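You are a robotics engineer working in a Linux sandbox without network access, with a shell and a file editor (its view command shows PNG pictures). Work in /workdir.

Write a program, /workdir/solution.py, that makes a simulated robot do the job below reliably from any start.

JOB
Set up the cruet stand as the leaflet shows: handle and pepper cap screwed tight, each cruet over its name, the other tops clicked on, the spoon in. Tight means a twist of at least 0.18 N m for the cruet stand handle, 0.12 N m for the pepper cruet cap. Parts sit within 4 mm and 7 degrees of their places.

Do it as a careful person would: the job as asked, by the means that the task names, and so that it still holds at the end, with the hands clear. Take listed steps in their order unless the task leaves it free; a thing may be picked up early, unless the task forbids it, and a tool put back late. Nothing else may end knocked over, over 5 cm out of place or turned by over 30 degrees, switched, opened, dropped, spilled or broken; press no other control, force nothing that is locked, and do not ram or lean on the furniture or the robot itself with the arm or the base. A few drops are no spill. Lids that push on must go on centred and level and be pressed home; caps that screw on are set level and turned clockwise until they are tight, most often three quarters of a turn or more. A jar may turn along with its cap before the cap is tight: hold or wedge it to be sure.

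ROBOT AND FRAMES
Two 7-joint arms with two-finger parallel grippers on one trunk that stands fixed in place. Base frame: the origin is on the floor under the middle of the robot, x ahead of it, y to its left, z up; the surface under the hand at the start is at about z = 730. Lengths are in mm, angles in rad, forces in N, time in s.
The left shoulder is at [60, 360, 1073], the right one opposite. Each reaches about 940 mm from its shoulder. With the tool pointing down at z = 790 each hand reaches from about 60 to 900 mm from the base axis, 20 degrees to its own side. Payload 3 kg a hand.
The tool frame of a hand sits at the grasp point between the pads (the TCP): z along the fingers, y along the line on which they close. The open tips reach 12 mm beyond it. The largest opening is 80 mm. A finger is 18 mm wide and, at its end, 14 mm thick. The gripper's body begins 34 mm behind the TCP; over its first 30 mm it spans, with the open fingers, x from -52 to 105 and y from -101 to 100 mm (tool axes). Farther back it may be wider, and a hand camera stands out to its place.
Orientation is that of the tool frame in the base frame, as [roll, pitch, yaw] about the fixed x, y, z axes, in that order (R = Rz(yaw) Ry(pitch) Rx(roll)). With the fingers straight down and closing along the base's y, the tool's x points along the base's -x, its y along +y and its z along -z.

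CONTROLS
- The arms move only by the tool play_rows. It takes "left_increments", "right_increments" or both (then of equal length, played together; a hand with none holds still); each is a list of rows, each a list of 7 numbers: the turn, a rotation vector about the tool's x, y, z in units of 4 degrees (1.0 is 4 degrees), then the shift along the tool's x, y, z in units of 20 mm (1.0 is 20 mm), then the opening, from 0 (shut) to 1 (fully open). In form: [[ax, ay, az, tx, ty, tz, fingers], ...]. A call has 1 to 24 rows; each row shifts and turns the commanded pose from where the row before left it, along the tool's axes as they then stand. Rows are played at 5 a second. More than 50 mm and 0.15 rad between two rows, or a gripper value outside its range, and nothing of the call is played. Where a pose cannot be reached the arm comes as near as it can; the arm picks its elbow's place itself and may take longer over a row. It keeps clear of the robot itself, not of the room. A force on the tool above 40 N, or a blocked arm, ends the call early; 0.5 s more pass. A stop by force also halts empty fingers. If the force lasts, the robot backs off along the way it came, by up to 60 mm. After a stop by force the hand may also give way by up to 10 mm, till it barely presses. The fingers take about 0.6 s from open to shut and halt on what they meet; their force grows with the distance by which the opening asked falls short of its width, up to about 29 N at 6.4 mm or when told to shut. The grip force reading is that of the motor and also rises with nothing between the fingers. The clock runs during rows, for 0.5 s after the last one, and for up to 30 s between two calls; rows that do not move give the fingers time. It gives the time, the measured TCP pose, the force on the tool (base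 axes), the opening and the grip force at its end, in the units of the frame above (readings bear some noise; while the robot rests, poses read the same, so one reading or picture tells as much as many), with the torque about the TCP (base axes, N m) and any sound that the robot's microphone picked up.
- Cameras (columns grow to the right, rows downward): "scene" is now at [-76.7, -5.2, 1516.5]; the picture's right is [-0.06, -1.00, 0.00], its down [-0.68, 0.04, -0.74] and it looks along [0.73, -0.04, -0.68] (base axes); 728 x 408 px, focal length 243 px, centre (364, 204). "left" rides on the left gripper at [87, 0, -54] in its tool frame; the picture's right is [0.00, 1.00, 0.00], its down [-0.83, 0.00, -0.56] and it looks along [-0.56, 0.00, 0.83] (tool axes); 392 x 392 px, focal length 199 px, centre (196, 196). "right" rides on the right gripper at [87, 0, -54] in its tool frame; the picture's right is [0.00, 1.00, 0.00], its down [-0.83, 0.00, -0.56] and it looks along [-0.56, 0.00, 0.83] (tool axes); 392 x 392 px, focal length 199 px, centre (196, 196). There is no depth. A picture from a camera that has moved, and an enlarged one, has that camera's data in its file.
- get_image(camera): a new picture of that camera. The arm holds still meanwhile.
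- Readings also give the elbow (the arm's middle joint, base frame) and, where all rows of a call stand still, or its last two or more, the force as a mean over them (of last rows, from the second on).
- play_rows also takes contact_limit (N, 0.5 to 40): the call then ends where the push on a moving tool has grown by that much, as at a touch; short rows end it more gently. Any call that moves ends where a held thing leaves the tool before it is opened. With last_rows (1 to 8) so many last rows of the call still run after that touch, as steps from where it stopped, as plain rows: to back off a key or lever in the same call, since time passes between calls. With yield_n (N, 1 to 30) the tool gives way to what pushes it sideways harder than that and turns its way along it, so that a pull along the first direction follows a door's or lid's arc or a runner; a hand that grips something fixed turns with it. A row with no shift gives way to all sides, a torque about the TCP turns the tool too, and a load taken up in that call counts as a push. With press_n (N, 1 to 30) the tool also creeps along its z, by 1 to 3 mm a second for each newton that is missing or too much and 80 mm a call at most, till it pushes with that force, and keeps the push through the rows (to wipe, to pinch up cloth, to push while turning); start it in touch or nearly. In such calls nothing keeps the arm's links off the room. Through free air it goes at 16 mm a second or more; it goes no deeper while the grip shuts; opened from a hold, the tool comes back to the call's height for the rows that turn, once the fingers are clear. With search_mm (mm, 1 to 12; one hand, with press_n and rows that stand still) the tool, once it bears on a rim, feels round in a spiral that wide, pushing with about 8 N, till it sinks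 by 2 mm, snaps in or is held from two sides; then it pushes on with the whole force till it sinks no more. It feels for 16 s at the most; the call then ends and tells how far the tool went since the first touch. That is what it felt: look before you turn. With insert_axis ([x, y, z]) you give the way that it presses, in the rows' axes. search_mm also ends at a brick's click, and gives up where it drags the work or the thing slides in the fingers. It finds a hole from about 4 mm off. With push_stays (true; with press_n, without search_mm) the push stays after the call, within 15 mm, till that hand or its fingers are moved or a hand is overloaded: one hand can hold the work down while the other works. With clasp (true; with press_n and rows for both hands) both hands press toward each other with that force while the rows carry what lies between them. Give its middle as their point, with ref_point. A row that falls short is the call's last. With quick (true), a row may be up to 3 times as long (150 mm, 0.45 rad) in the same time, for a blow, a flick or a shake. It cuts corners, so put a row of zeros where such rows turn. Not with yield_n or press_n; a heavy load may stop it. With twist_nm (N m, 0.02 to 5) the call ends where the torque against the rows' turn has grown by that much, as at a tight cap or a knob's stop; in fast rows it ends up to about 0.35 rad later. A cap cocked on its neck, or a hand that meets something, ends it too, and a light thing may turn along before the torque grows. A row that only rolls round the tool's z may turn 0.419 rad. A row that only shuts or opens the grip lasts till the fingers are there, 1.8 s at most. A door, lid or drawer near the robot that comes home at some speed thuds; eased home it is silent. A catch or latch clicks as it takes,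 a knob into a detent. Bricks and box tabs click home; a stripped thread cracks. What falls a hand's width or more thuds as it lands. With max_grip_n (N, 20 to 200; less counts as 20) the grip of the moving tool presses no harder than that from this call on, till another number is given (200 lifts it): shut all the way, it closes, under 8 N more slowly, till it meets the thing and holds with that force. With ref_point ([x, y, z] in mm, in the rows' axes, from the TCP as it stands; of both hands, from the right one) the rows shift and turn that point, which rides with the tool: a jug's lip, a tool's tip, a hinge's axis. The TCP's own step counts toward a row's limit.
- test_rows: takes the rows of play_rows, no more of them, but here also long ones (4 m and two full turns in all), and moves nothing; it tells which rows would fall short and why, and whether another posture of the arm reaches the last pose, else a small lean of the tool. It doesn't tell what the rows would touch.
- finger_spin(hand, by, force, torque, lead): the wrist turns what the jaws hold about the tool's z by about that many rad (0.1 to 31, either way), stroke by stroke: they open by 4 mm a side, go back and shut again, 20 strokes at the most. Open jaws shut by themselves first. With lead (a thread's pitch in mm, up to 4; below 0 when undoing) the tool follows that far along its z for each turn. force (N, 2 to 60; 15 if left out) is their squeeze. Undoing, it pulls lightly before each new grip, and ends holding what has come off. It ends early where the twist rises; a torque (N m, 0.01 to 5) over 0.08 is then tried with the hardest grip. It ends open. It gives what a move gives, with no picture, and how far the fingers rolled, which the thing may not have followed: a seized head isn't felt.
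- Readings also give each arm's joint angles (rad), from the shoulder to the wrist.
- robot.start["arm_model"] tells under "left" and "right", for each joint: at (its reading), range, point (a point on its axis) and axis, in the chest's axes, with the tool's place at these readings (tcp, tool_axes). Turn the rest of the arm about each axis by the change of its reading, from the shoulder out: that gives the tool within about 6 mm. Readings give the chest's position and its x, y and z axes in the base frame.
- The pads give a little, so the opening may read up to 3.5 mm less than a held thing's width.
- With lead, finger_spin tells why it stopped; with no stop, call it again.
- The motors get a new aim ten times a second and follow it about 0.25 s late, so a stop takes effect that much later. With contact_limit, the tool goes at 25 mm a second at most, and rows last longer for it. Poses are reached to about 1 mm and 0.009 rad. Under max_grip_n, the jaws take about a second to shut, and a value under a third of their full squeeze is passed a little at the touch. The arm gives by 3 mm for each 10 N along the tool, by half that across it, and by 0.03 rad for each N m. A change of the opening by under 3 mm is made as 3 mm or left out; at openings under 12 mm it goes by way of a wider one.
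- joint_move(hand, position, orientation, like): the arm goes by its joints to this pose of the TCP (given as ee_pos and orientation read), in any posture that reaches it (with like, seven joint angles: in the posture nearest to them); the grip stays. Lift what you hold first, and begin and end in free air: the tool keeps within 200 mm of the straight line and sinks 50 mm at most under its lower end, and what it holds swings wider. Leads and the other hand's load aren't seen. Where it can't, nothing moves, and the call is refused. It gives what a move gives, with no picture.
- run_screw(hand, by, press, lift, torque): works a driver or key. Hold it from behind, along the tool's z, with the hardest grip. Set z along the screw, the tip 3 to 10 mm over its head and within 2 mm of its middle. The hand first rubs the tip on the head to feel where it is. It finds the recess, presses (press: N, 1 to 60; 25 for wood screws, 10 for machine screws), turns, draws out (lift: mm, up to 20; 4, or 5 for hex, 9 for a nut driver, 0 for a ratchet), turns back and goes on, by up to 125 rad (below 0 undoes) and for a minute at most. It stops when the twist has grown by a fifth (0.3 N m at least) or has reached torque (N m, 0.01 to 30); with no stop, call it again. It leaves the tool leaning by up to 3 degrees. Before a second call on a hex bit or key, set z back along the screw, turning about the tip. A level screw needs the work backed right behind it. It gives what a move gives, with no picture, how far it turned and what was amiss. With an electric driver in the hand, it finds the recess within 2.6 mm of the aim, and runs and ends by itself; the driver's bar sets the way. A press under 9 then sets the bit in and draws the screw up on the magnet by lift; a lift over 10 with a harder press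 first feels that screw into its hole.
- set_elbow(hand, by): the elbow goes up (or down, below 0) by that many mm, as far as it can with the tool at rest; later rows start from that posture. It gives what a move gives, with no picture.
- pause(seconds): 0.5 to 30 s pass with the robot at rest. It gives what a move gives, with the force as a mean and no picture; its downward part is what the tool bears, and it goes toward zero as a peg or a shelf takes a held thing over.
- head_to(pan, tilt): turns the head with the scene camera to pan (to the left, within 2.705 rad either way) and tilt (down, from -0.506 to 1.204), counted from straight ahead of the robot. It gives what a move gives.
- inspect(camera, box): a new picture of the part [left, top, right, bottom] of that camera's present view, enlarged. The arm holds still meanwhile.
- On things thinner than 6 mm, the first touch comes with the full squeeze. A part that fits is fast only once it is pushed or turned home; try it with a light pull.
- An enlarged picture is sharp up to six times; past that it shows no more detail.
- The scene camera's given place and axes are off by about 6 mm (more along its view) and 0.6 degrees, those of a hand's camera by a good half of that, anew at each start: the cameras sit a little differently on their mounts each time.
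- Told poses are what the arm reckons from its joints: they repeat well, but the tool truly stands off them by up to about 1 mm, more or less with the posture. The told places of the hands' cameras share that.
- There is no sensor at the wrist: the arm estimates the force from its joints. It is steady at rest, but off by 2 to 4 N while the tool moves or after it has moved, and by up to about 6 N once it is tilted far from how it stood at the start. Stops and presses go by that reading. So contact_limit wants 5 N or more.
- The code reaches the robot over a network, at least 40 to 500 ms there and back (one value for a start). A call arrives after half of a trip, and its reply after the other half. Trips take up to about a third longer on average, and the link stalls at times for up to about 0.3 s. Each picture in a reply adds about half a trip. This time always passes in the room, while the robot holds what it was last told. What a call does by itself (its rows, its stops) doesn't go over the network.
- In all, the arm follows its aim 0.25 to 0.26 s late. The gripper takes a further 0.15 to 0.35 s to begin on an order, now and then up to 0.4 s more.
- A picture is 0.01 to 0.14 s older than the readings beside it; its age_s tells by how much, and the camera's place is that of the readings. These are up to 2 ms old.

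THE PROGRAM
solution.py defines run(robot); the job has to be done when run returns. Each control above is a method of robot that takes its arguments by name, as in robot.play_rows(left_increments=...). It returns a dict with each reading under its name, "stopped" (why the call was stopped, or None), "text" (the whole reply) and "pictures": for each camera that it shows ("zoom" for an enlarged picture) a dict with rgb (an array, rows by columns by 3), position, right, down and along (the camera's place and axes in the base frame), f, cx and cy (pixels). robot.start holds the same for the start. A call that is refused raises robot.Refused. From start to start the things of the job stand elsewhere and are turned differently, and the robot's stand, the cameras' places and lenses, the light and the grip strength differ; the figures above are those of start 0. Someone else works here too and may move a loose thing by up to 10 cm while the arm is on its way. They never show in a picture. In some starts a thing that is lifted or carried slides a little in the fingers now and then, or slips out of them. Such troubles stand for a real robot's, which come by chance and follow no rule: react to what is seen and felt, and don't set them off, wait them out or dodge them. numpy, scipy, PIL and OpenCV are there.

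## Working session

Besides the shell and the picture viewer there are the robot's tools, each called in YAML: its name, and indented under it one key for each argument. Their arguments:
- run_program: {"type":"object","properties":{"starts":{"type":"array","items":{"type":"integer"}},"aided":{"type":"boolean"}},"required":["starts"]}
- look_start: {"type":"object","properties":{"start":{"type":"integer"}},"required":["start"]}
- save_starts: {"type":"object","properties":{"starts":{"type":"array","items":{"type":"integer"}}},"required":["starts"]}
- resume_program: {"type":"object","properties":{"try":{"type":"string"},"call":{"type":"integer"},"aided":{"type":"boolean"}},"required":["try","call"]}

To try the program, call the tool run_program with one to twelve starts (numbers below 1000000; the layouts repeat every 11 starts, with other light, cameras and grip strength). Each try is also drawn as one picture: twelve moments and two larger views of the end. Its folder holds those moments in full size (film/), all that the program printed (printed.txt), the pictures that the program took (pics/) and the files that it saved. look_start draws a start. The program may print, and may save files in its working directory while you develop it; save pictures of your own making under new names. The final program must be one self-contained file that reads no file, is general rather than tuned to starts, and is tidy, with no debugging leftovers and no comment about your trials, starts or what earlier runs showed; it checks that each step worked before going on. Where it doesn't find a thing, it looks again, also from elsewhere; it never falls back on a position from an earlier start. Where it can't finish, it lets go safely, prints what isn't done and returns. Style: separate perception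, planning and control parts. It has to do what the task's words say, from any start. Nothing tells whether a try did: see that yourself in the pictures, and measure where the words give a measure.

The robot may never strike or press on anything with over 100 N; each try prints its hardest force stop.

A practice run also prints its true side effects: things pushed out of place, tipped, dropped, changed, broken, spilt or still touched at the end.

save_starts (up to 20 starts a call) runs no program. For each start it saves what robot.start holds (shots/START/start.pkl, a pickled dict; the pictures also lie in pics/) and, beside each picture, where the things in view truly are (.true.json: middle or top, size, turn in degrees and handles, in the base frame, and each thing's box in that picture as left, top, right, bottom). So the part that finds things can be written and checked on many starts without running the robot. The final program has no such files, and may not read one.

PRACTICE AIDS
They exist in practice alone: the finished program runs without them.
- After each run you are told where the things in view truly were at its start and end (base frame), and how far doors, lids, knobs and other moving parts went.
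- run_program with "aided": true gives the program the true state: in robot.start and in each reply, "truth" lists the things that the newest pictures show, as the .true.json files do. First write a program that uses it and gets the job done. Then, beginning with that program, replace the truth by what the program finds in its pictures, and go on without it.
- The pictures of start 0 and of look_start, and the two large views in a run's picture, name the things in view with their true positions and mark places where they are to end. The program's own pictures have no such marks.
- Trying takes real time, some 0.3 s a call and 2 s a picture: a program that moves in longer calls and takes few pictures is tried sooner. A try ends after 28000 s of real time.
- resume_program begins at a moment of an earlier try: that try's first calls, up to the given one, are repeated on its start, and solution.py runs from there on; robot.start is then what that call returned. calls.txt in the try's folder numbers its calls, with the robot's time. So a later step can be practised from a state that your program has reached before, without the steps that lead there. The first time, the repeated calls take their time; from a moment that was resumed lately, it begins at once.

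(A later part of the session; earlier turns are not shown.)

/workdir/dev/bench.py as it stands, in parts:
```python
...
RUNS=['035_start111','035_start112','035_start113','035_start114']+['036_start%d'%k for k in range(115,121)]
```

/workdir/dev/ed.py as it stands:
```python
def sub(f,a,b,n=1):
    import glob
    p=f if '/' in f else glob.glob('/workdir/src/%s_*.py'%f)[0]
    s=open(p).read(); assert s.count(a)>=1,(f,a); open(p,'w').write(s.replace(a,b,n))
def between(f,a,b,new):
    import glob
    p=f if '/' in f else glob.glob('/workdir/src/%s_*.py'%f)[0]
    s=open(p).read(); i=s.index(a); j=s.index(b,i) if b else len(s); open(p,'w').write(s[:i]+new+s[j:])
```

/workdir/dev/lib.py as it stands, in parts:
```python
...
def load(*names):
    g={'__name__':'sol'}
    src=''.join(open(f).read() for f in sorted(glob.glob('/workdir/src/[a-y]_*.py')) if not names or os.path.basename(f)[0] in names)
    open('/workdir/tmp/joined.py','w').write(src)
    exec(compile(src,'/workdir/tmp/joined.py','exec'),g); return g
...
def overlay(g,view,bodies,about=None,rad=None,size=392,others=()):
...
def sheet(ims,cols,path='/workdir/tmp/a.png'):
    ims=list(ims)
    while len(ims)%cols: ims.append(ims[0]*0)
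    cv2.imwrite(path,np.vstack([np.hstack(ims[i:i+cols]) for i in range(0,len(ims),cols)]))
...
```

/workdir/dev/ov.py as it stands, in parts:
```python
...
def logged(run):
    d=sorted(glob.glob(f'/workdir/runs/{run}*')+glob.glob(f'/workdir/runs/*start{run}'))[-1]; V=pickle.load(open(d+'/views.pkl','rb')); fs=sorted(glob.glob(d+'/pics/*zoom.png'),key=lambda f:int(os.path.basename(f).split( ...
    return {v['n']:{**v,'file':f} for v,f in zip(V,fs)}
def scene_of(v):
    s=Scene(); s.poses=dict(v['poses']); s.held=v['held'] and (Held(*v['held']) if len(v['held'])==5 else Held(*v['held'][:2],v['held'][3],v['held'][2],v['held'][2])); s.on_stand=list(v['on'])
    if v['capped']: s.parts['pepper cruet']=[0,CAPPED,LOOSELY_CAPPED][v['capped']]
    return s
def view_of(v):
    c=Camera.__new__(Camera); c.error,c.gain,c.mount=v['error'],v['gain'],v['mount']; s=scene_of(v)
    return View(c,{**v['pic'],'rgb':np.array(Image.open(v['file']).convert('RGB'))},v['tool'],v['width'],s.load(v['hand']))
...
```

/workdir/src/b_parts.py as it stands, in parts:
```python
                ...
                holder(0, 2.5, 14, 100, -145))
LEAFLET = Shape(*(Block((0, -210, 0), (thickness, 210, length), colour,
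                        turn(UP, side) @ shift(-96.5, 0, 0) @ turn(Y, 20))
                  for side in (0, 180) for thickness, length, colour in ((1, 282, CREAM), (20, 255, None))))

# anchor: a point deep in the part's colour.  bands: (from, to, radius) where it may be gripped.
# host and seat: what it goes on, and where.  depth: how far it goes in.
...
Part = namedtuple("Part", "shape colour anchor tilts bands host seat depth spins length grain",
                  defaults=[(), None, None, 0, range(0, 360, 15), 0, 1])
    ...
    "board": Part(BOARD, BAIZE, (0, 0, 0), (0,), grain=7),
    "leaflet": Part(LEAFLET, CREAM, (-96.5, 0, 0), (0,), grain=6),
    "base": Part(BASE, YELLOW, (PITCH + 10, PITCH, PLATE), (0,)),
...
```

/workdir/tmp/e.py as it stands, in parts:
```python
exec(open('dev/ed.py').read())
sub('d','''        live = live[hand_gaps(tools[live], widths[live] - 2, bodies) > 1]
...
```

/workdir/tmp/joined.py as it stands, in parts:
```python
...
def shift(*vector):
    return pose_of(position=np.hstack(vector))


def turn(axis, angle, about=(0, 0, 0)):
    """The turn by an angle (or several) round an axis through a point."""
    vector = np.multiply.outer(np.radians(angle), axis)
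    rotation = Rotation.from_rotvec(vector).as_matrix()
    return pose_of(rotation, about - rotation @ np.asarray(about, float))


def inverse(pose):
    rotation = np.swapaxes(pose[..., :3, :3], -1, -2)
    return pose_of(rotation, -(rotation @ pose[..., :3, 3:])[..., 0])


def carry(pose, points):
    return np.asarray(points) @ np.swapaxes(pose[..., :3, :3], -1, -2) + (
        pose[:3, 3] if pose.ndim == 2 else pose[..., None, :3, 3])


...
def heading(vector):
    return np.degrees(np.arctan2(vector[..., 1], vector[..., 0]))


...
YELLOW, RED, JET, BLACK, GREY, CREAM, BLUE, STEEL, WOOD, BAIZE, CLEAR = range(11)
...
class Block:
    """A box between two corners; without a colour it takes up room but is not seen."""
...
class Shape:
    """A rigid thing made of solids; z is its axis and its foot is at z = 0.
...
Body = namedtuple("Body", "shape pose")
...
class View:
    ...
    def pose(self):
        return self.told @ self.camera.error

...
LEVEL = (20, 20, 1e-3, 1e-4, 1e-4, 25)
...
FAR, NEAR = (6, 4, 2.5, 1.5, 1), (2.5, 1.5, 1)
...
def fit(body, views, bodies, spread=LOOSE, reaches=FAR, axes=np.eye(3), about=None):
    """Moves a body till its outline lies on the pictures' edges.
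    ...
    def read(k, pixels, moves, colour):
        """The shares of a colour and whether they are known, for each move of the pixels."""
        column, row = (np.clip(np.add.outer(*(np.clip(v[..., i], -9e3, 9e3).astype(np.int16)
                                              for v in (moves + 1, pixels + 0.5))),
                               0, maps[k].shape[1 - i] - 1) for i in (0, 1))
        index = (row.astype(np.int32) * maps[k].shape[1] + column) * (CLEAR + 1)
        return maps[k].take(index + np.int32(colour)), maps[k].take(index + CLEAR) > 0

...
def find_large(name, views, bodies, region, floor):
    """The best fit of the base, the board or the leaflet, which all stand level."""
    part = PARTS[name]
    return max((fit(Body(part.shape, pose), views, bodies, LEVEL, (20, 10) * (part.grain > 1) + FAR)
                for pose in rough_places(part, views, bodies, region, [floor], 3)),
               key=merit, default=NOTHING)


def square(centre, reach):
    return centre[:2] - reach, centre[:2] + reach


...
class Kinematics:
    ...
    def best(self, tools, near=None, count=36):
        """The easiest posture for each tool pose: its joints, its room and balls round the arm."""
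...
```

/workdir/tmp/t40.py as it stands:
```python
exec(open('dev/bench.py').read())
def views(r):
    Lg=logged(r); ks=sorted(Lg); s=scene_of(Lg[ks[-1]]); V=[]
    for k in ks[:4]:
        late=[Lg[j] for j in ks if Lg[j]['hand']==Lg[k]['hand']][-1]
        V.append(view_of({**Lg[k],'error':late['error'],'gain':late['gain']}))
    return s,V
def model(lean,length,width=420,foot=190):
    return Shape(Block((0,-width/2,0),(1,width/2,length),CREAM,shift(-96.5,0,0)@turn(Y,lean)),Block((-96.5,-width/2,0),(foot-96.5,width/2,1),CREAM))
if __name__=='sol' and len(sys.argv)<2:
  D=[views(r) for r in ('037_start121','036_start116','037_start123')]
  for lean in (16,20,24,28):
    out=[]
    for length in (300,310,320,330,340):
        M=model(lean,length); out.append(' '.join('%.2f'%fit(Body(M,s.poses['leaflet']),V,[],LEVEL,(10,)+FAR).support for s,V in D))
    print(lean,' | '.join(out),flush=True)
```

```bash
cd /workdir && cat src/f_handling.py; cat dev/ov.py; cat dev/l.sh
```

```text
# =============================================================================
# Handling: looking for things, taking them and putting them in place
# =============================================================================

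SEARCH_ORDER = ("frame", "mustard lid", "oil stopper", "vinegar stopper", "oil cruet",
                "vinegar cruet", "handle", "spoon", "mustard cruet", "pepper cap", "pepper cruet")
FIRST_LIFT = 30.0
OVERRUN = 20.0      # how much deeper than expected a hand feels for the touch


class Handler:
    """Joins perception, planning and control into checked actions; a failed check is a Mishap."""

    def __init__(self, robot):
        link = Link(robot)
        self.arms = {hand: Arm(link, hand) for hand in HANDS}
        self.planner, self.scene = Planner(robot.start), Scene()
        self.parked, self.close_ups = set(), []

    # ---- getting about

    def arm(self, hand):
        """The arm of a hand, once the other one is out of its way."""
        self.park(*(other for other in HANDS if other != hand))
        self.parked.discard(hand)
        return self.arms[hand]

    def park(self, *hands):
        for hand in [hand for hand in hands if hand not in self.parked]:
            self.swing(self.arms[hand], placed(pointing(0, 20, 180), (500, HANDS[hand] * 450, 1150)))
            self.parked.add(hand)

    def ways(self, arm, start, end):
        return self.planner.crossings(arm.hand, start, end, arm.width, self.scene.obstacles(),
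                                      self.scene.load(arm.hand))

    def swing(self, arm, pose, then=None):
        """Rises and goes by the joints to a high pose, in a posture that suits the next one."""
        kinematics, high = self.planner.arms[arm.hand], self.planner.staging(arm.hand, arm.tool)
        above = raised(arm.tool, high[2, 3] - arm.tool[2, 3])
        arm.try_way(next(self.ways(arm, arm.tool, high), [above, high]))
        if arm.tool[2, 3] < high[2, 3] - 60:
            arm.swing(high, kinematics.best(high, arm.joints)[0][0])
        near = arm.joints if then is None else kinematics.best(then)[0][0]
        joints = kinematics.best(pose, near)[0][0]
        if not arm.swing(pose, joints):
            for stop, posture in self.planner.stops(arm.hand, arm.joints, joints, self.scene):
                arm.swing(stop, posture)
            if not (arm.swing(pose, joints) or arm.swing(pose)):
                self.planner.shunned.append((arm.hand, pose if then is None else then))
                raise Mishap(f"the {arm.hand} arm found no way by its joints")

    def travel(self, arm, goal, *then):
        """Takes a hand over everything to a pose, in a posture that can go on to further poses."""
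        kinematics, high = self.planner.arms[arm.hand], self.planner.staging(arm.hand, goal)
        lowest = min((goal, *then), key=lambda pose: pose[2, 3])
        onward = [*then, goal, *next(self.ways(arm, goal, high), [])]
        for afresh in (False, True):
            if afresh:
                self.swing(arm, high, lowest)
            elif not kinematics.keeps_posture(arm.joints, arm.tool, goal):
                continue
            way = next((way for way in islice(self.ways(arm, arm.tool, goal), 2)
                        if arm.can_follow(way + onward * (not afresh) + list(then) * afresh)), None)
            if way:
                arm.follow(way)
                if afresh or kinematics.room(arm.joints) > 0.12:
                    return
        self.planner.shunned.append((arm.hand, lowest))
        raise Mishap(f"the {arm.hand} arm found no way")

    # ---- looking

    def look(self, arm, point, radius):
        return arm.look(point, radius, self.scene.load(arm.hand))

    def get_bearings(self, attempt):
        """Finds base, board and leaflet from high up, and calibrates both cameras on the base."""
        scene, views = self.scene, []
        for hand, side in HANDS.items():
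            arm, place = self.arms[hand], (640 - 50 * attempt, side * (300 - 30 * attempt), 1150)
            self.swing(arm, placed(pointing(0, 20, 180), place))
            views.append(self.look(arm, np.array([place[0], 0, TABLE_HEIGHT]), 1000))
            arm.follow([placed(pointing(0, 55, 180), place)])
            views.append(self.look(arm, np.array([place[0], 0, TABLE_HEIGHT]), 1000))
        self.parked.clear()
        scene.poses.clear()
        base = find_large("base", views[::2], [], ((450, -350), (1000, 350)),
                          TABLE_HEIGHT + BOARD_THICKNESS)
        if base.support < 0.4:
            raise Mishap("the base was not found")
        for view in views[::2]:
            balance(view.camera, view, fit(Body(BASE, base.pose), [view], [], LEVEL).pose)
        for name, centre, reach in (("board", 0 * X, 160), ("leaflet", 240 * X, 160)):
            found = find_large(name, views, [], square(base.pose[:3, 3] + centre, reach), TABLE_HEIGHT)
            if found.support < LEAST_SUPPORT:
                raise Mishap(f"the {name} was not found")
            scene.poses[name] = found.pose @ turn(UP, 180 * (found.pose[0, 0] < 0))
        scene.poses["base"] = base.pose
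        floor = np.mean([self.calibrate(hand) for hand in HANDS])
        for name, level in (("base", 0), ("board", BOARD_THICKNESS), ("leaflet", BOARD_THICKNESS)):
            scene.poses[name][2, 3] = floor - level
            if level:
                scene.poses[name] = fit(scene.body(name), views, [], LEVEL, (10,) + FAR).pose

    def calibrate(self, hand):
        """Calibrates a hand's camera, and gives the height of the board's top."""
        scene, arm = self.scene, self.arm(hand)
        for _ in range(3):
            middle, views = scene.poses["base"][:3, 3] + PLATE * UP, []
            poses = calibration_poses(arm.camera, HANDS[hand], middle)
            for pose in compress(poses, self.planner.workable(hand, poses, 80, scene.obstacles())):
                self.travel(arm, pose)
                views.append(self.look(arm, middle, 85))
            if len(views) > 4:
                base = fit(scene.body("base"), views[:1], [], LEVEL, (12,) + FAR).pose
                balance(arm.camera, views[0], base)
                base, agreed = calibrate(arm.camera, views, base)
                if agreed:
                    scene.poses["base"] = base
                    return base[2, 3]
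            arm.camera.error, arm.camera.gain = np.eye(4), np.ones(3, np.float32)
            self.find_stand(hand)
        raise Mishap(f"the {hand} camera could not be calibrated")

    def survey(self, names, margin=0):
        """Pictures the whole board and its surroundings, and searches there for parts."""
        scene, views = self.scene, []
        middle = scene.poses["board"][:3, 3] + BOARD_THICKNESS * UP
        for hand, side in HANDS.items():
            arm, attitude = self.arm(hand), pointing(0, 25, 180)
            for x, y in ((-20 - margin, 330), (-70 + margin / 2, 70)):
                eye = middle + (x, side * y, 470)
                self.travel(arm, placed(attitude, eye - (attitude @ arm.camera.mount)[:3, 3]))
                views += [self.look(arm, middle + (x, side * y, 0), 160 + margin)
                          for x, y in product((-110, 150), (110, 380))]
        scene.refit_board(views)
        if not scene.track("base", views):
            scene.find_stand(views)
        region = middle[:2] - (230, 480) - margin, middle[:2] + (260, 480) + margin
        for name in names:
            scene.poses.pop(name, None)
        for name in names:
            scene.find(name, views, region)

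    def overview(self, point, radius, hand=None):
        """Two pictures of a place from above."""
        scene = self.scene
        hands = sorted(HANDS, key=lambda one: 120 * (one in self.parked) - HANDS[one] * point[1])
        for hand in [scene.held.hand] if scene.held else [hand] if hand else hands:
            arm = self.arms[hand]
            for poses in overview_poses(arm.camera, point):
                if self.planner.workable(hand, poses, 80, scene.obstacles()).all():
                    views = []
                    for pose in sorted(poses, key=lambda one: np.linalg.norm(one - arm.tool)):
                        self.travel(self.arm(hand), pose)
                        views.append(self.look(arm, point, radius))
                    return views
        raise Mishap("no hand can look there")

    def find_stand(self, hand=None):
        views = self.overview(self.scene.centre("base"), 200, hand)
        if not self.scene.find_stand(views):
            raise Mishap("the stand was not found")
        self.scene.notice_strays(views)

    def study(self, name):
        """Finds a loose part anew, and its neighbours if they have moved; gives the pictures."""
        scene = self.scene
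        for margin in (0, 0, 40, 80):
            if name not in scene.poses:
                self.survey([name], margin)
            if name in scene.poses:
                centre = scene.centre(name)
                views = self.overview(centre, 150)
                if not scene.find(name, self.close_ups + views, square(centre, 140), leaning=True):
                    del scene.poses[name]
                elif np.linalg.norm(scene.centre(name) - centre) < 40:
                    for other in scene.loose():
                        if other != name and not scene.still_there(other, views):
                            scene.find(other, views, square(scene.centre(other), 130))
                    return views
        raise Mishap(f"the {name} was not found")

    # ---- taking and leaving

    def reach_for(self, move, views):
        """Brings the open fingers round a part, with two more looks at it on the way.

        If those speak against going on, they are kept for the next search.
        """
        scene, arm, name = self.scene, self.arm(move.hand), move.name
        part, planned, ready = scene.parts[name], scene.poses[name], drawn_back(move.source, RUN_UP)
        arm.open_to(move.width + 2 * PLAY)
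        self.travel(arm, raised(ready, 85), ready, move.source, raised(move.source, 90))
        self.close_ups = []
        for pose in (raised(ready, 85), ready):
            arm.follow([pose])
            self.close_ups.append(self.look(arm, scene.centre(name), part.shape.radius + 20))
            if not scene.refit(name, views + self.close_ups):
                raise Mishap(f"the {name} is no longer where it was")
        tool = carried_along(part, move.source, planned, scene.poses[name])
        if (hand_gaps(tool[None], arm.opening, scene.obstacles(name))[0] < 1
                or scene.looks_otherwise(name, views + self.close_ups)):
            raise Mishap(f"the {name} lies otherwise than it seemed")
        self.close_ups = []
        arm.follow([drawn_back(tool, RUN_UP - 10), drawn_back(tool, 8)], 5, contact_limit=8)
        arm.follow([tool], 4, contact_limit=8)
        return tool

    def lift(self, arm, name, width, tool):
        """Shuts the fingers on a part and lifts it a little; sets it back if it slips."""
        scene = self.scene
        arm.shut_on(width)
        scene.hold(name, arm.hand, width, inverse(tool) @ scene.poses[name])
        try:
            arm.follow([raised(tool, FIRST_LIFT)], 8)
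            self.check_load(arm)
        except Mishap:
            if not arm.empty:
                arm.feel(tool)
            arm.open_to(max(width, arm.width) + 2 * PLAY)
            scene.drop(tool)
            raise

    def pick_up(self, move, views):
        self.lift(self.arms[move.hand], move.name, move.width, self.reach_for(move, views))

    def check_load(self, arm):
        """Makes sure that the part is still in the hand, and finds how it sits there."""
        held = self.scene.held
        arm.check_width(held.width)
        shape = self.scene.parts[held.name].shape
        self.scene.refit_held(self.look(arm, carry(arm.tool @ held.grip, shape.centre), shape.radius + 25))

    def let_go(self, arm):
        """Opens the fingers and draws the hand back along them."""
        held, tool = self.scene.held, arm.tool
        self.scene.poses[held.name], self.scene.held = tool @ held.grip, None
        arm.open_to(held.width + 2 * PLAY)
        arm.follow([drawn_back(tool, RUN_UP)], 10)

    def put_down(self, move):
        if not move:
            raise Mishap(f"no spot was found for the {self.scene.held.name}")
        arm, tool = self.arms[move.hand], move.target
        self.travel(arm, raised(tool, 40), tool, drawn_back(tool, RUN_UP))
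        self.check_load(arm)
        tool = carried_along(self.scene.parts[move.name], tool, tool @ self.scene.held.grip,
                             move.station.pose)
        arm.try_way([raised(tool, 12)], 5, contact_limit=8)
        arm.feel(raised(tool, -DROPS[1] - OVERRUN))
        if arm.tool[2, 3] > tool[2, 3] + 3:
            arm.feel(raised(tool, -DROPS[1] - OVERRUN))
        self.let_go(arm)

    def aim(self, arm, views, tool, evidence):
        """Looks at the stand and the held part, and gives the tool's pose for the part's seat."""
        scene, name = self.scene, self.scene.held.name
        host = scene.parts[name].host
        arm.check_width(scene.held.width)
        views.append(self.look(arm, scene.seat(name)[:3, 3], 75 if host in scene.on_stand else 55))
        scene.refit_held(views[-1], evidence)
        if not scene.track_host(host, views):
            raise Mishap(f"the {host} is no longer where it was")
        return carried_along(scene.parts[name], tool, tool @ scene.held.grip, scene.seat(name))

    def sink(self, arm, tool):
        """Lowers the held part by feel toward the tool's pose, and tells whether it went in."""
        name = self.scene.held.name
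        depth = self.scene.parts[name].depth
        for _ in range(3):
            if not arm.feel(raised(tool, -OVERRUN)):
                raise Mishap(f"there is nothing under the {name}")
            short = arm.tool[2, 3] - tool[2, 3]
            print(name, "short", round(short, 1))
            if short < max(depth / 3, 7.5):
                return True
            if short > depth - 6:
                break
        return False

    def insert(self, move, radius, evidence):
        """Aims the held part at its seat and tries it there, then at a radius round it."""
        arm, tool, lift, views = self.arms[move.hand], move.target, move.station.lift, []
        entry, hover, above = (shift(offset) for offset in lift[1:4])
        self.travel(arm, above @ tool, hover @ tool, entry @ tool, tool, drawn_back(tool, RUN_UP))
        for offset in (hover, entry):
            tool = self.aim(arm, views, tool, evidence)
            arm.follow([offset @ tool], 10)
        tool = self.aim(arm, views, tool, evidence)
        arm.link.sounds = ""
        for aside in [0 * X, *turn(UP, range(0, 360, 60))[:, :3, 0] * radius]:
            arm.follow([entry @ shift(aside) @ tool], 3)
            if self.sink(arm, shift(aside) @ tool):
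                return True
            arm.follow([entry @ shift(aside) @ tool], 5)
        return False

    def press_home(self, move):
        """Pushes on a seated top with the shut fingers, and tells whether it was heard to snap."""
        scene, arm, tool = self.scene, self.arm(move.hand), move.target
        entry, hover, above = (shift(offset) for offset in move.station.lift[1:4])
        arm.open_to(0)
        self.travel(arm, above @ tool, hover @ tool, entry @ tool, tool)
        views = [self.look(arm, scene.centre(move.name), 75)]
        arm.follow([hover @ tool], 10)
        views.append(self.look(arm, scene.centre(move.name), 75))
        if not scene.track_host(move.name, views):
            raise Mishap("the stand is no longer where it was")
        tool = shift((scene.poses[move.name] - move.station.pose)[:3, 3]) @ tool
        arm.follow([entry @ tool], 5, contact_limit=8)
        arm.link.sounds = ""
        snapped = arm.feel(raised(tool, -8)) and arm.click()
        arm.follow([entry @ tool, hover @ tool, above @ tool], 8)
        return snapped

    def check_seat(self, arm, name):
        """Looks at a part that has just been left on its seat, and again from above if in doubt."""
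        scene, host = self.scene, self.scene.parts[name].host
        views = [self.look(arm, scene.centre(name), 70)]
        arm.follow([raised(arm.tool, 85)])
        views.append(self.look(arm, scene.centre(name), 70))
        if not (scene.track_host(host, views) and scene.is_seated(name, views, 3)):
            views = self.overview(scene.centre(name), 120)
            if not (scene.track_host(host, views) and scene.is_seated(name, views, 6)):
                raise Mishap(f"the {name} does not sit in its place")

    def bring(self, name, stations):
        """Takes a part, by way of other spots if need be, and gives the move to one of the stations."""
        for _ in range(8):
            views = self.study(name)
            wanted = stations()
            move = wanted and self.planner.next_move(name, self.scene, wanted)
            if not move:
                raise Mishap(f"no way was found to handle the {name}")
            self.pick_up(move, views)
            if apart(PARTS[move.name].shape, move.target @ self.scene.held.grip, move.station.pose) > 2.5:
                move = self.planner.transfer(move.name, self.scene, [move.station]) or move
            if any(move.station is station for station in wanted):
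                return move
            self.put_down(move)
        raise Mishap(f"the {name} did not get there")

    def recover(self):
        """After a mishap: frees the hands, finds the stand again and lays down what is held."""
        scene = self.scene
        if "board" not in scene.poses or "base" not in scene.poses:
            return
        for hand in [hand for hand in HANDS if hand not in self.parked]:
            arm = self.arms[hand]
            arm.rest()
            if scene.load(hand) and arm.empty:
                scene.drop(arm.tool)
            if scene.load(hand):
                scene.held = scene.held._replace(width=arm.width + 1)
            else:
                arm.open_to(max(arm.opening, arm.width + 2 * PLAY * (not arm.opening)))
            arm.try_way(self.planner.escape(hand, arm.tool, arm.width, scene.obstacles(),
                                            scene.load(hand), scene.centre("base")), 5, contact_limit=10)
        self.find_stand()
        self.lay_aside()

    def lay_aside(self):
        scene = self.scene
        if scene.held:
            self.check_load(self.arms[scene.held.hand])
            self.put_down(self.planner.clearing(scene.held.name, scene, scene.centre("base")))

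    def lower_anywhere(self, arm):
        """Lowers the held part, just as it hangs, onto the nearest free part of the board."""
        scene, part = self.scene, self.scene.parts[self.scene.held.name]
        centre = carry(arm.tool @ scene.held.grip, part.shape.centre)
        spots = self.planner.spots(part, scene.poses["board"], scene.obstacles(),
                                   lambda places: -np.linalg.norm(places - centre, axis=1) / 3)
        for spot in islice(spots, 1):
            tool = shift(carry(spot.pose, part.shape.centre) - centre) @ arm.tool
            arm.try_way(next(self.ways(arm, arm.tool, raised(tool, 60)), [arm.tool]), contact_limit=10)
        arm.feel(placed(arm.tool, arm.tool[:3, 3] * (1, 1, 0) + TABLE_HEIGHT * UP))
        self.let_go(arm)

    def retire(self):
        """Sets down whatever is still held, and takes both hands out of the way."""
        with suppress(Mishap):
            self.lay_aside()
        for hand, arm in self.arms.items():
            with suppress(Mishap):
                if self.scene.load(hand):
                    self.lower_anywhere(arm)
            with suppress(Mishap):
                self.park(hand)
# ov.py RUN n[,n..] [radius name] : overlays of logged looks with the poses known at the next look
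import sys; sys.path.insert(0,'dev'); from lib import *
g=load(); globals().update(g)
from PIL import Image
def logged(run):
    d=sorted(glob.glob(f'/workdir/runs/{run}*')+glob.glob(f'/workdir/runs/*start{run}'))[-1]; V=pickle.load(open(d+'/views.pkl','rb')); fs=sorted(glob.glob(d+'/pics/*zoom.png'),key=lambda f:int(os.path.basename(f).split('_')[0]))[-len(V):]
    return {v['n']:{**v,'file':f} for v,f in zip(V,fs)}
def scene_of(v):
    s=Scene(); s.poses=dict(v['poses']); s.held=v['held'] and (Held(*v['held']) if len(v['held'])==5 else Held(*v['held'][:2],v['held'][3],v['held'][2],v['held'][2])); s.on_stand=list(v['on'])
    if v['capped']: s.parts['pepper cruet']=[0,CAPPED,LOOSELY_CAPPED][v['capped']]
    return s
def view_of(v):
    c=Camera.__new__(Camera); c.error,c.gain,c.mount=v['error'],v['gain'],v['mount']; s=scene_of(v)
    return View(c,{**v['pic'],'rgb':np.array(Image.open(v['file']).convert('RGB'))},v['tool'],v['width'],s.load(v['hand']))
if __name__=='sol' and sys.argv[0].endswith('ov.py'):
    Lg=logged(sys.argv[1]); ims=[]; ks=sorted(Lg)
    for n in map(int,sys.argv[2].split(',')):
        v=Lg[n]; w=view_of(v); s=scene_of(v); nx=scene_of(Lg[ks[min(ks.index(n)+1,len(ks)-1)]])
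        if (nx.held and nx.held.name)==(s.held and s.held.name) and nx.parts==s.parts: s=nx
        B=[s.body(k) for k in s.poses if k not in ('board','leaflet',s.held and s.held.name)]
        if s.held: B.append(Body(s.parts[s.held.name].shape,w.tool@s.held.grip)); w.riders=w.riders[:3]
        ims.append(label(overlay(g,w,B,size=int(os.environ.get('S',392)),others=B),str(n)))
    sheet(ims,int(os.environ.get('C',min(len(ims),3))))
#!/bin/bash
# l.sh rundir-pattern from-pattern lines [width]
f=$(ls -d /workdir/runs/*$1* | tail -1)/log.txt
sed -n "/${2:-.}/,\$p" $f | grep -vE '^    look' | grep -vE '^    [0-9]+ play_ [lr] [0-9]+  \[.*\]  *$' | sed 's/ q \[[^]]*\]//; s/ Mz [-0-9.]*//; s/{.contact_limit.: \([0-9]*\)}/c\1/; s/row [0-9]* (\(left\|right\) hand): //' | grep -vE "${5:- joint }" | head -${3:-40} | cut -c1-${4:-170}
```

```bash
cd /workdir && python - <<'E'
import json,glob
for k in range(0,11):
    f=f'shots/{k}/pics/000_scene.true.json'
    if not glob.glob(f): f=glob.glob(f'shots/{k}/**/*scene*.true.json',recursive=True)[0]
    T=json.load(open(f))
    T=T if isinstance(T,list) else T.get('things',T)
    for t in T:
        if 'leaflet' in t['name'] or 'board' in t['name']: print(k,t)
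E
cat dev/lib.py
```

```text
0 {'name': 'green baize board', 'centre': [741.0, -47.0, 758.0], 'size': [740.0, 300.0, 56.0], 'yaw': -91.0, 'tilt': 0, 'foot_top_z': [730.0, 786.0], 'box': [273, 185, 448, 237]}
1 {'name': 'green baize board', 'centre': [758.0, 14.0, 758.0], 'size': [740.0, 300.0, 56.0], 'yaw': -87.0, 'tilt': 0, 'foot_top_z': [730.0, 786.0], 'box': [295, 172, 494, 232]}
2 {'name': 'green baize board', 'centre': [725.0, 91.0, 758.0], 'size': [740.0, 300.0, 56.0], 'yaw': -90.0, 'tilt': 0, 'foot_top_z': [730.0, 786.0], 'box': [206, 181, 451, 249]}
3 {'name': 'green baize board', 'centre': [745.0, 40.0, 758.0], 'size': [740.0, 300.0, 56.0], 'yaw': -90.0, 'tilt': 0, 'foot_top_z': [730.0, 786.0], 'box': [267, 170, 491, 243]}
4 {'name': 'green baize board', 'centre': [745.0, 40.0, 758.0], 'size': [740.0, 300.0, 56.0], 'yaw': -90.0, 'tilt': 0, 'foot_top_z': [730.0, 786.0], 'box': [267, 161, 488, 232]}
5 {'name': 'green baize board', 'centre': [736.0, 112.0, 758.0], 'size': [740.0, 300.0, 56.0], 'yaw': -89.0, 'tilt': 0, 'foot_top_z': [730.0, 786.0], 'box': [263, 182, 471, 248]}
6 {'name': 'green baize board', 'centre': [745.0, 40.0, 758.0], 'size': [740.0, 300.0, 56.0], 'yaw': -90.0, 'tilt': 0, 'foot_top_z': [730.0, 786.0], 'box': [264, 174, 440, 222]}
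7 {'name': 'green baize board', 'centre': [745.0, 40.0, 758.0], 'size': [740.0, 300.0, 56.0], 'yaw': -90.0, 'tilt': 0, 'foot_top_z': [730.0, 786.0], 'box': [272, 171, 453, 224]}
8 {'name': 'green baize board', 'centre': [745.0, 40.0, 758.0], 'size': [740.0, 300.0, 56.0], 'yaw': -90.0, 'tilt': 0, 'foot_top_z': [730.0, 786.0], 'box': [251, 160, 475, 227]}
9 {'name': 'green baize board', 'centre': [746.0, -86.0, 758.0], 'size': [740.0, 300.0, 56.0], 'yaw': -89.0, 'tilt': 0, 'foot_top_z': [730.0, 786.0], 'box': [280, 166, 456, 222]}
10 {'name': 'green baize board', 'centre': [745.0, -10.0, 758.0], 'size': [740.0, 300.0, 56.0], 'yaw': -90.0, 'tilt': 0, 'foot_top_z': [730.0, 786.0], 'box': [277, 174, 466, 227]}
import pickle,glob,sys,time,os
def load(*names):
    g={'__name__':'sol'}
    src=''.join(open(f).read() for f in sorted(glob.glob('/workdir/src/[a-y]_*.py')) if not names or os.path.basename(f)[0] in names)
    open('/workdir/tmp/joined.py','w').write(src)
    exec(compile(src,'/workdir/tmp/joined.py','exec'),g); return g
import numpy as np, cv2
np.set_printoptions(suppress=True,linewidth=200,precision=2)
TRUE={'base':'cruet stand base','frame':'cruet ring frame','handle':'cruet stand handle','pepper cap':'pepper cruet cap','mustard lid':'mustard cruet lid','spoon':'mustard spoon','board':'green baize board','leaflet':'cruet stand leaflet'}
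def tname(n): return TRUE.get(n,n)
def overlay(g,view,bodies,about=None,rad=None,size=392,others=()):
    im=np.clip(view.rgb*view.camera.gain,0,255).astype(np.uint8)[...,::-1]
    if about is None: c=view.size/2; h=view.size[0]/2
    else:
        c,sc=view.project(about); h=rad*sc
    k=size/(2*h); M=np.array([[k,0,-(c[0]-h-0.5)*k-0.5],[0,k,-(c[1]-h-0.5)*k-0.5]])
    im=cv2.warpAffine(im,M,(size,size),flags=cv2.INTER_CUBIC)
    for b in bodies:
        L=view.visible_outline(b,[o for o in others if o is not b])
        uv=(view.project(g['carry'](b.pose,L.point))[0]-(c-h))*k
        for (u,v),col in zip(uv,L.inside):
            if 0<=u<size and 0<=v<size: im[max(int(v-.5),0):int(v+1.5),max(int(u-.5),0):int(u+1.5)]=(255,255,0) if col==10 else (255,0,255)
    return im
def sheet(ims,cols,path='/workdir/tmp/a.png'):
    ims=list(ims)
    while len(ims)%cols: ims.append(ims[0]*0)
    cv2.imwrite(path,np.vstack([np.hstack(ims[i:i+cols]) for i in range(0,len(ims),cols)]))
def label(im,t):
    im=np.ascontiguousarray(im); cv2.putText(im,t,(3,12),0,0.42,(0,0,0),3); cv2.putText(im,t,(3,12),0,0.42,(0,255,255),1); return im
PAL=np.array([(0,255,255),(0,0,255),(0,0,0),(90,90,90),(0,0,0),(255,255,255),(255,0,0),(0,0,0),(30,90,150),(0,90,0),(0,0,0)],float)
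def classes(g,view):
    return (g['colour_shares'](view.rgb*view.camera.gain)@PAL).clip(0,255).astype(np.uint8)
def views_of(g,s):
    d=pickle.load(open(f'/workdir/data/{s}.pkl','rb')); cams={}; V=[]
    for v in d['views']:
        cam=cams.setdefault(v['hand'],g['Camera'](v['pic'],v['tool']))
        w=g['View'](cam,v['pic'],v['tool'],v['opening']); w.tag=v['tag']; w.hand=v['hand']; V.append(w)
    return d['truth'],cams,V
def true_pose(g,T,n,guess=None):
    t=T[tname(n)]; sh=g['PARTS'][n].shape
    if t['tilt']<3: R=g['turn'](g['UP'],t['yaw'])
    else: R=g['placed'](guess,(0,0,0))
    P=g['placed'](R,np.array(t['centre'],float)-g['carry'](R,sh.centre))
    if t['tilt']<3: P[2,3]=741.7
    return P
```

```bash
cd /workdir && export OMP_NUM_THREADS=1 OPENBLAS_NUM_THREADS=1 && cat > tmp/t41.py <<'E'
import sys; sys.argv=['x','no']
exec(open('tmp/t40.py').read())
s,V=views('037_start121')
ims=[]
for v in V:
    ims.append(overlay(g,v,[Body(model(20,310),s.poses['leaflet'])],size=600,others=[]))
sheet(ims,2)
print(s.poses['leaflet'],s.poses['board'])
E
python tmp/t41.py
```

```text
[[   0.97    0.25    0.   1078.35]
 [  -0.25    0.97    0.    -14.38]
 [  -0.     -0.      1.    730.86]
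 [   0.      0.      0.      1.  ]] [[  1.     0.02   0.   740.75]
 [ -0.02   1.    -0.   -45.98]
 [ -0.     0.     1.   730.86]
 [  0.     0.     0.     1.  ]]
```

View /workdir/tmp/a.png

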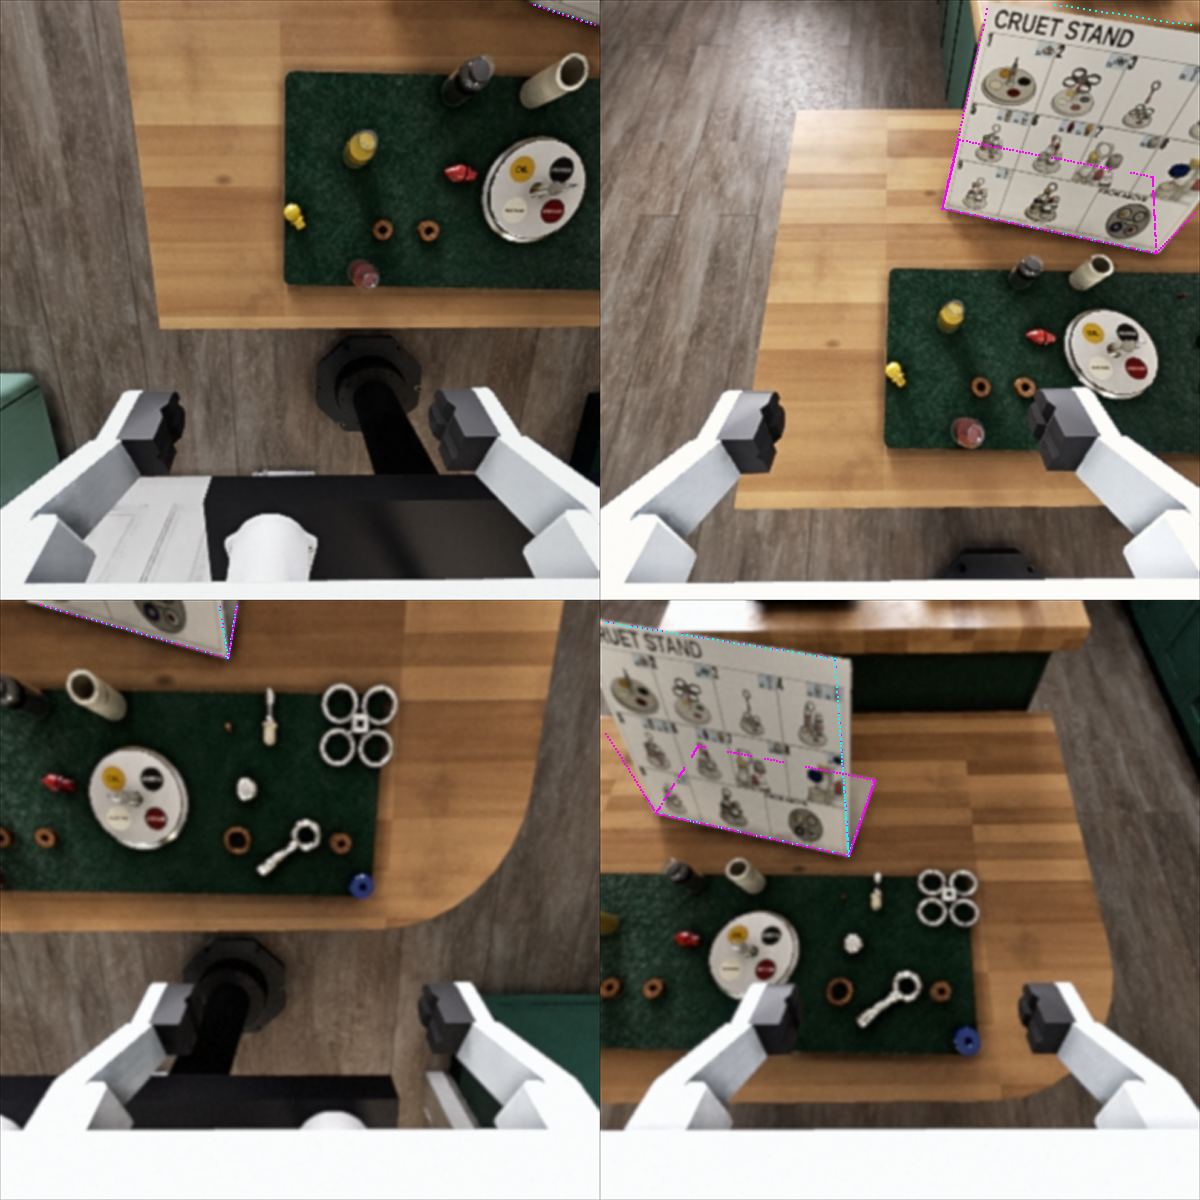

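```bash
cd /workdir && export OMP_NUM_THREADS=1 OPENBLAS_NUM_THREADS=1 && cat > tmp/t41.py <<'E'
import sys; sys.argv=['x','no']
exec(open('tmp/t40.py').read())
def model(lean,length,width=420,foot=190):
    return Shape(Block((0,-width/2,0),(4,width/2,length),CREAM,shift(-96.5,0,0)@turn(Y,lean)),Block((-96.5,-width/2,0),(foot-96.5,width/2,2),CREAM))
D=[views(r) for r in ('037_start121','036_start116','037_start123')]
for lean in (8,10,12,14,16):
    out=[]
    for length in (285,292,297,302,310):
        M=model(lean,length); out.append(' '.join('%.2f'%fit(Body(M,s.poses['leaflet']),V,[],LEVEL,(10,)+FAR).support for s,V in D))
    print(lean,' | '.join(out),flush=True)
E
time python tmp/t41.py
```

```text
8 0.65 0.66 0.56 | 0.66 0.67 0.56 | 0.66 0.65 0.56 | 0.65 0.65 0.57 | 0.67 0.67 0.56
10 0.65 0.66 0.56 | 0.65 0.65 0.56 | 0.65 0.65 0.56 | 0.66 0.65 0.56 | 0.67 0.68 0.55
12 0.65 0.66 0.56 | 0.65 0.65 0.56 | 0.65 0.66 0.56 | 0.65 0.66 0.55 | 0.68 0.69 0.56
14 0.65 0.66 0.56 | 0.65 0.66 0.56 | 0.65 0.66 0.55 | 0.65 0.67 0.54 | 0.67 0.69 0.58
16 0.65 0.66 0.57 | 0.65 0.65 0.56 | 0.64 0.66 0.55 | 0.65 0.67 0.56 | 0.67 0.68 0.60
real	0m15.346s
user	0m15.241s
sys	0m0.088s
```

```bash
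cd /workdir && export OMP_NUM_THREADS=1 OPENBLAS_NUM_THREADS=1 && cat > tmp/t42.py <<'E'
import sys; sys.argv=['x','no']
exec(open('tmp/t40.py').read())
s,V=views('037_start121')
def model(lean,length,width=420,foot=190):
    return Shape(Block((0,-width/2,0),(4,width/2,length),CREAM,shift(-96.5,0,0)@turn(Y,lean)),Block((-96.5,-width/2,0),(foot-96.5,width/2,2),CREAM))
P=fit(Body(model(14,310),s.poses['leaflet']),V,[],LEVEL,(10,)+FAR).pose
def ray(v,u,w):
    p=np.array([u,w])/600*v.size; d=np.append((p-v.centre)/v.f,1); T=inverse(P)@v.pose
    return T[:3,3],T[:3,:3]@d
for nm,v,u,w,y in (('TR',3,251,60,-210),('BR',3,250,256,-210),('BL',1,345,208,210),('L up',1,383,5,210),('footR',3,275,180,-210)):
    o,d=ray(V[v],u,w); q=o+d*(y-o[1])/d[1]; print(nm,q,o, np.degrees(np.arctan2(q[0]+96.5,q[2])),np.hypot(q[0]+96.5,q[2]))
E
time python tmp/t42.py
```

```text
TR [  57.12 -210.    262.31] [-350.55 -381.17  528.04] 30.355623469526112 303.98368649532966
BR [ -92.53 -210.     -5.8 ] [-350.55 -381.17  528.04] 145.60854959426084 7.032893857116338
BL [ 608.24  210.   -900.62] [-496.17  202.6   516.49] 141.95668142885174 1143.5731301993817
L up [-236.88  210.    395.37] [-496.17  202.6   516.49] -19.547409449663288 419.5509628074121
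footR [  92.83 -210.      3.1 ] [-350.55 -381.17  528.04] 89.06114396954784 189.3513727125873
real	0m1.219s
user	0m1.099s
sys	0m0.102s
```

```bash
cd /workdir && export OMP_NUM_THREADS=1 OPENBLAS_NUM_THREADS=1 && sed -i 's/for lean in (8,10,12,14,16)/for lean in (24,26,28,30,32,34)/; s/(285,292,297,302,310)/(297,304,310,316,322,330)/' tmp/t41.py && python tmp/t41.py; cat > tmp/t43.py <<'E'
import sys; sys.argv=['x','no']
exec(open('tmp/t40.py').read())
def model(lean,length,width=420,foot=190):
    return Shape(Block((0,-width/2,0),(4,width/2,length),CREAM,shift(-96.5,0,0)@turn(Y,lean)),Block((-96.5,-width/2,0),(foot-96.5,width/2,2),CREAM))
ims=[]
for r in ('037_start121','037_start123','037_start127'):
    s,V=views(r); M=model(30,304); best=max((fit(Body(M,s.poses['leaflet']@shift(dx,0,0)),V,[],LEVEL,(20,10)+FAR) for dx in (0,-50)),key=merit); print(best.support)
    for v in V[1::2]: ims.append(overlay(g,v,[Body(M,best.pose)],size=520,others=[]))
sheet(ims,2)
E
python tmp/t43.py
```

```text
24 0.65 0.67 0.60 | 0.71 0.72 0.65 | 0.69 0.71 0.59 | 0.67 0.68 0.57 | 0.67 0.71 0.58 | 0.68 0.72 0.56
26 0.67 0.69 0.62 | 0.74 0.75 0.68 | 0.69 0.71 0.61 | 0.68 0.70 0.59 | 0.68 0.72 0.60 | 0.70 0.74 0.59
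28 0.69 0.70 0.64 | 0.76 0.77 0.70 | 0.70 0.71 0.63 | 0.69 0.70 0.61 | 0.70 0.73 0.62 | 0.72 0.75 0.62
30 0.69 0.68 0.61 | 0.76 0.75 0.67 | 0.70 0.70 0.60 | 0.69 0.70 0.59 | 0.69 0.71 0.59 | 0.71 0.73 0.58
32 0.67 0.66 0.60 | 0.73 0.73 0.65 | 0.69 0.69 0.59 | 0.67 0.67 0.57 | 0.68 0.69 0.57 | 0.70 0.71 0.56
34 0.65 0.65 0.59 | 0.70 0.71 0.63 | 0.68 0.68 0.58 | 0.65 0.65 0.56 | 0.65 0.66 0.56 | 0.67 0.69 0.55
0.7579218313970918
0.6672954113673041
0.7720844666297383
```

View /workdir/tmp/a.png

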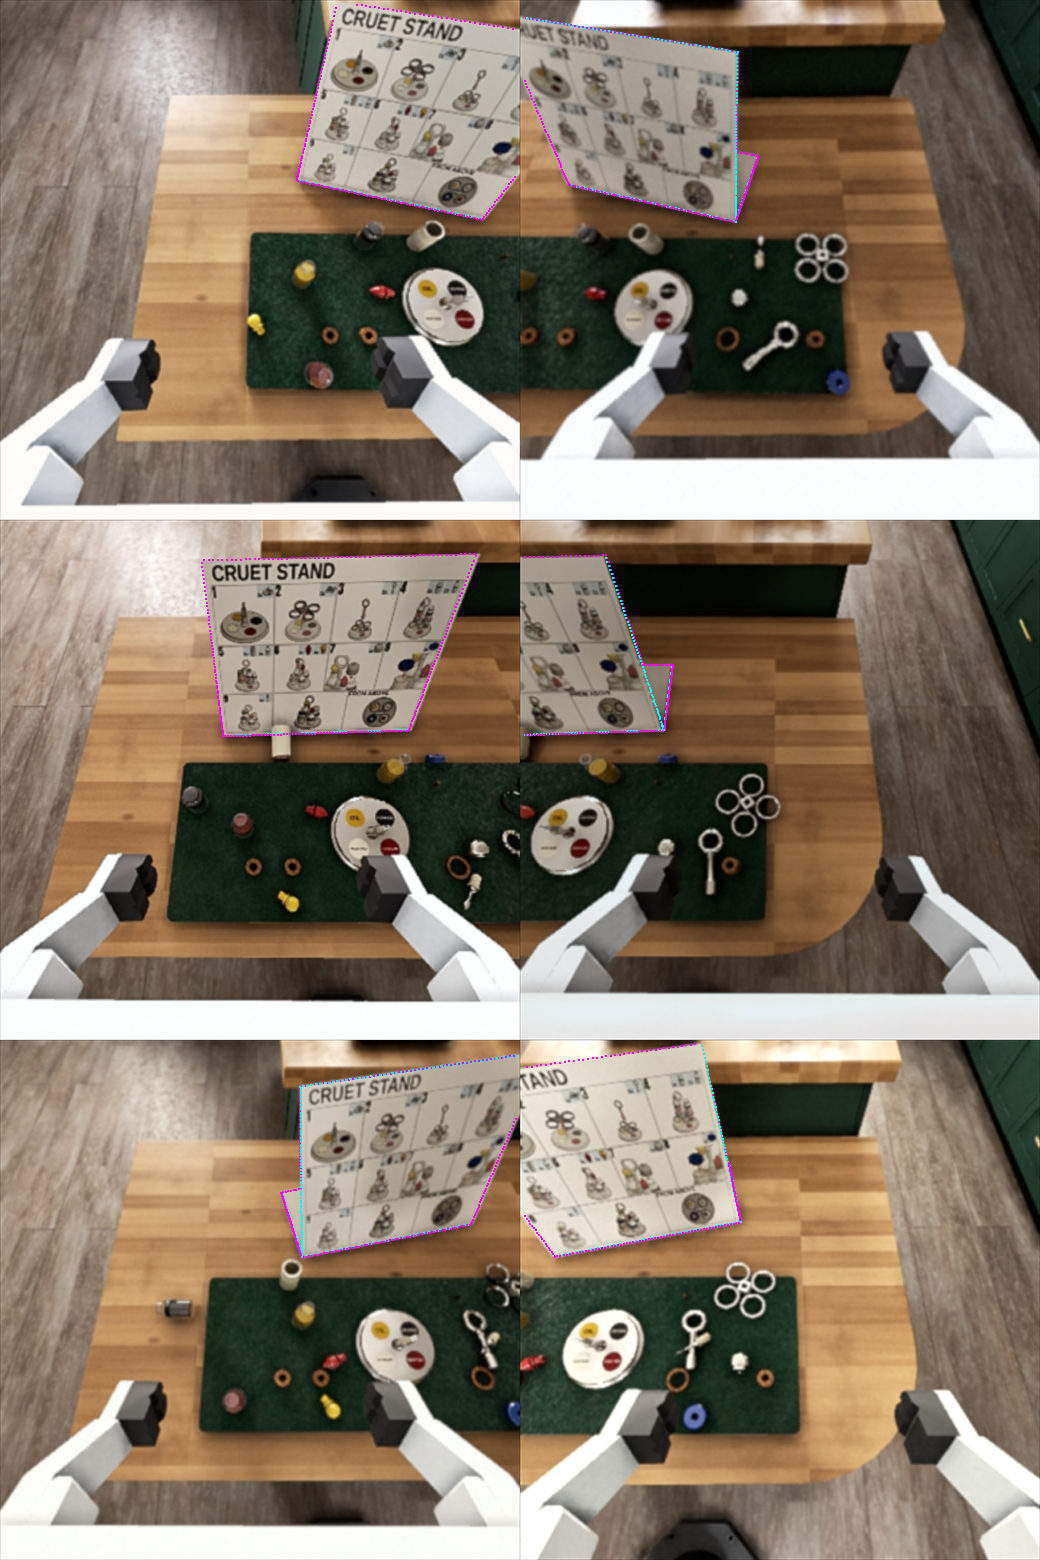

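```bash
cd /workdir && export OMP_NUM_THREADS=1 OPENBLAS_NUM_THREADS=1 && python - <<'E'
exec(open('dev/ed.py').read())
between('b','LEAFLET = Shape(','# anchor: a point deep','''LEAFLET = Shape(Block((0, -210, 0), (4, 210, 303), CREAM, turn(Y, 28.6)),
                Block((0, -210, 0), (20, 210, 303), None, turn(Y, 28.6)),
                Block((0, -210, 0), (190, 210, 2), CREAM))

''')
sub('b','Part(LEAFLET, CREAM, (-96.5, 0, 0), (0,), grain=6)','Part(LEAFLET, CREAM, (0, 0, 0), (0,), grain=6)')
E
grep -n -A6 '^LEAFLET' src/b_parts.py; cat dev/ed.py
cat > tmp/t44.py <<'E'
import sys; sys.argv=['x','no']
exec(open('tmp/t40.py').read())
for r in RUNS+['037_start%d'%k for k in (121,122,123,124,125,127)]:
    Lg=logged(r); ks=sorted(Lg); s=scene_of(Lg[ks[-1]]); V=[]
    for k in ks[:4]:
        late=[Lg[j] for j in ks if Lg[j]['hand']==Lg[k]['hand']][-1]
        V.append(view_of({**Lg[k],'error':np.eye(4),'gain':late['gain']}))
    base=scene_of(Lg[ks[4]]).poses['base']
    t=time.time(); f=find_large('leaflet',V,[],square(base[:3,3]+240*X,160),730)
    _,V2=views(r); P=f.pose.copy(); P[2,3]=s.poses['board'][2,3]; f2=fit(Body(LEAFLET,P),V2,[],LEVEL,(10,)+FAR)
    print(r,'%.2f %.2f'%(f.support,f2.support),f2.pose[:3,3],'%.0f'%heading(f2.pose[:3,0]),'rel',f2.pose[:2,3]-base[:2,3],'old',carry(s.poses['leaflet'],(-96.5,0,0))[:2],'%.0fs'%(time.time()-t),flush=True)
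E
python tmp/t44.py
```

```text
61:LEAFLET = Shape(Block((0, -210, 0), (4, 210, 303), CREAM, turn(Y, 28.6)),
62-                Block((0, -210, 0), (20, 210, 303), None, turn(Y, 28.6)),
63-                Block((0, -210, 0), (190, 210, 2), CREAM))
64-
65-# anchor: a point deep in the part's colour.  bands: (from, to, radius) where it may be gripped.
66-# host and seat: what it goes on, and where.  depth: how far it goes in.
67-# tilts: how it usually rests.  spins: the sides from which it can be gripped.
def sub(f,a,b,n=1):
    import glob
    p=f if '/' in f else glob.glob('/workdir/src/%s_*.py'%f)[0]
    s=open(p).read(); assert s.count(a)>=1,(f,a); open(p,'w').write(s.replace(a,b,n))
def between(f,a,b,new):
    import glob
    p=f if '/' in f else glob.glob('/workdir/src/%s_*.py'%f)[0]
    s=open(p).read(); i=s.index(a); j=s.index(b,i) if b else len(s); open(p,'w').write(s[:i]+new+s[j:])
035_start111 0.56 0.73 [994.08  40.66 729.22] -4 rel [233.94  26.46] old [1045.77   37.28] 2s
035_start112 0.55 0.66 [952.2  172.53 729.58] 2 rel [223.46  83.8 ] old [952.   171.89] 2s
035_start113 0.68 0.67 [979.71  -5.28 730.58] -9 rel [234.66 -41.31] old [981.23  -4.09] 2s
035_start114 0.55 0.76 [984.72  84.48 729.76] -1 rel [244.29  41.15] old [984.81  85.08] 2s
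036_start115 0.66 0.77 [986.23 175.56 730.16] -5 rel [250.69  59.26] old [1030.27   85.05] 2sTraceback (most recent call last):
  File "/workdir/tmp/t44.py", line 8, in <module>
    base=scene_of(Lg[ks[4]]).poses['base']
         ~~~~~~~~~~~~~~~~~~~~~~~~~^^^^^^^^
KeyError: 'base'
```

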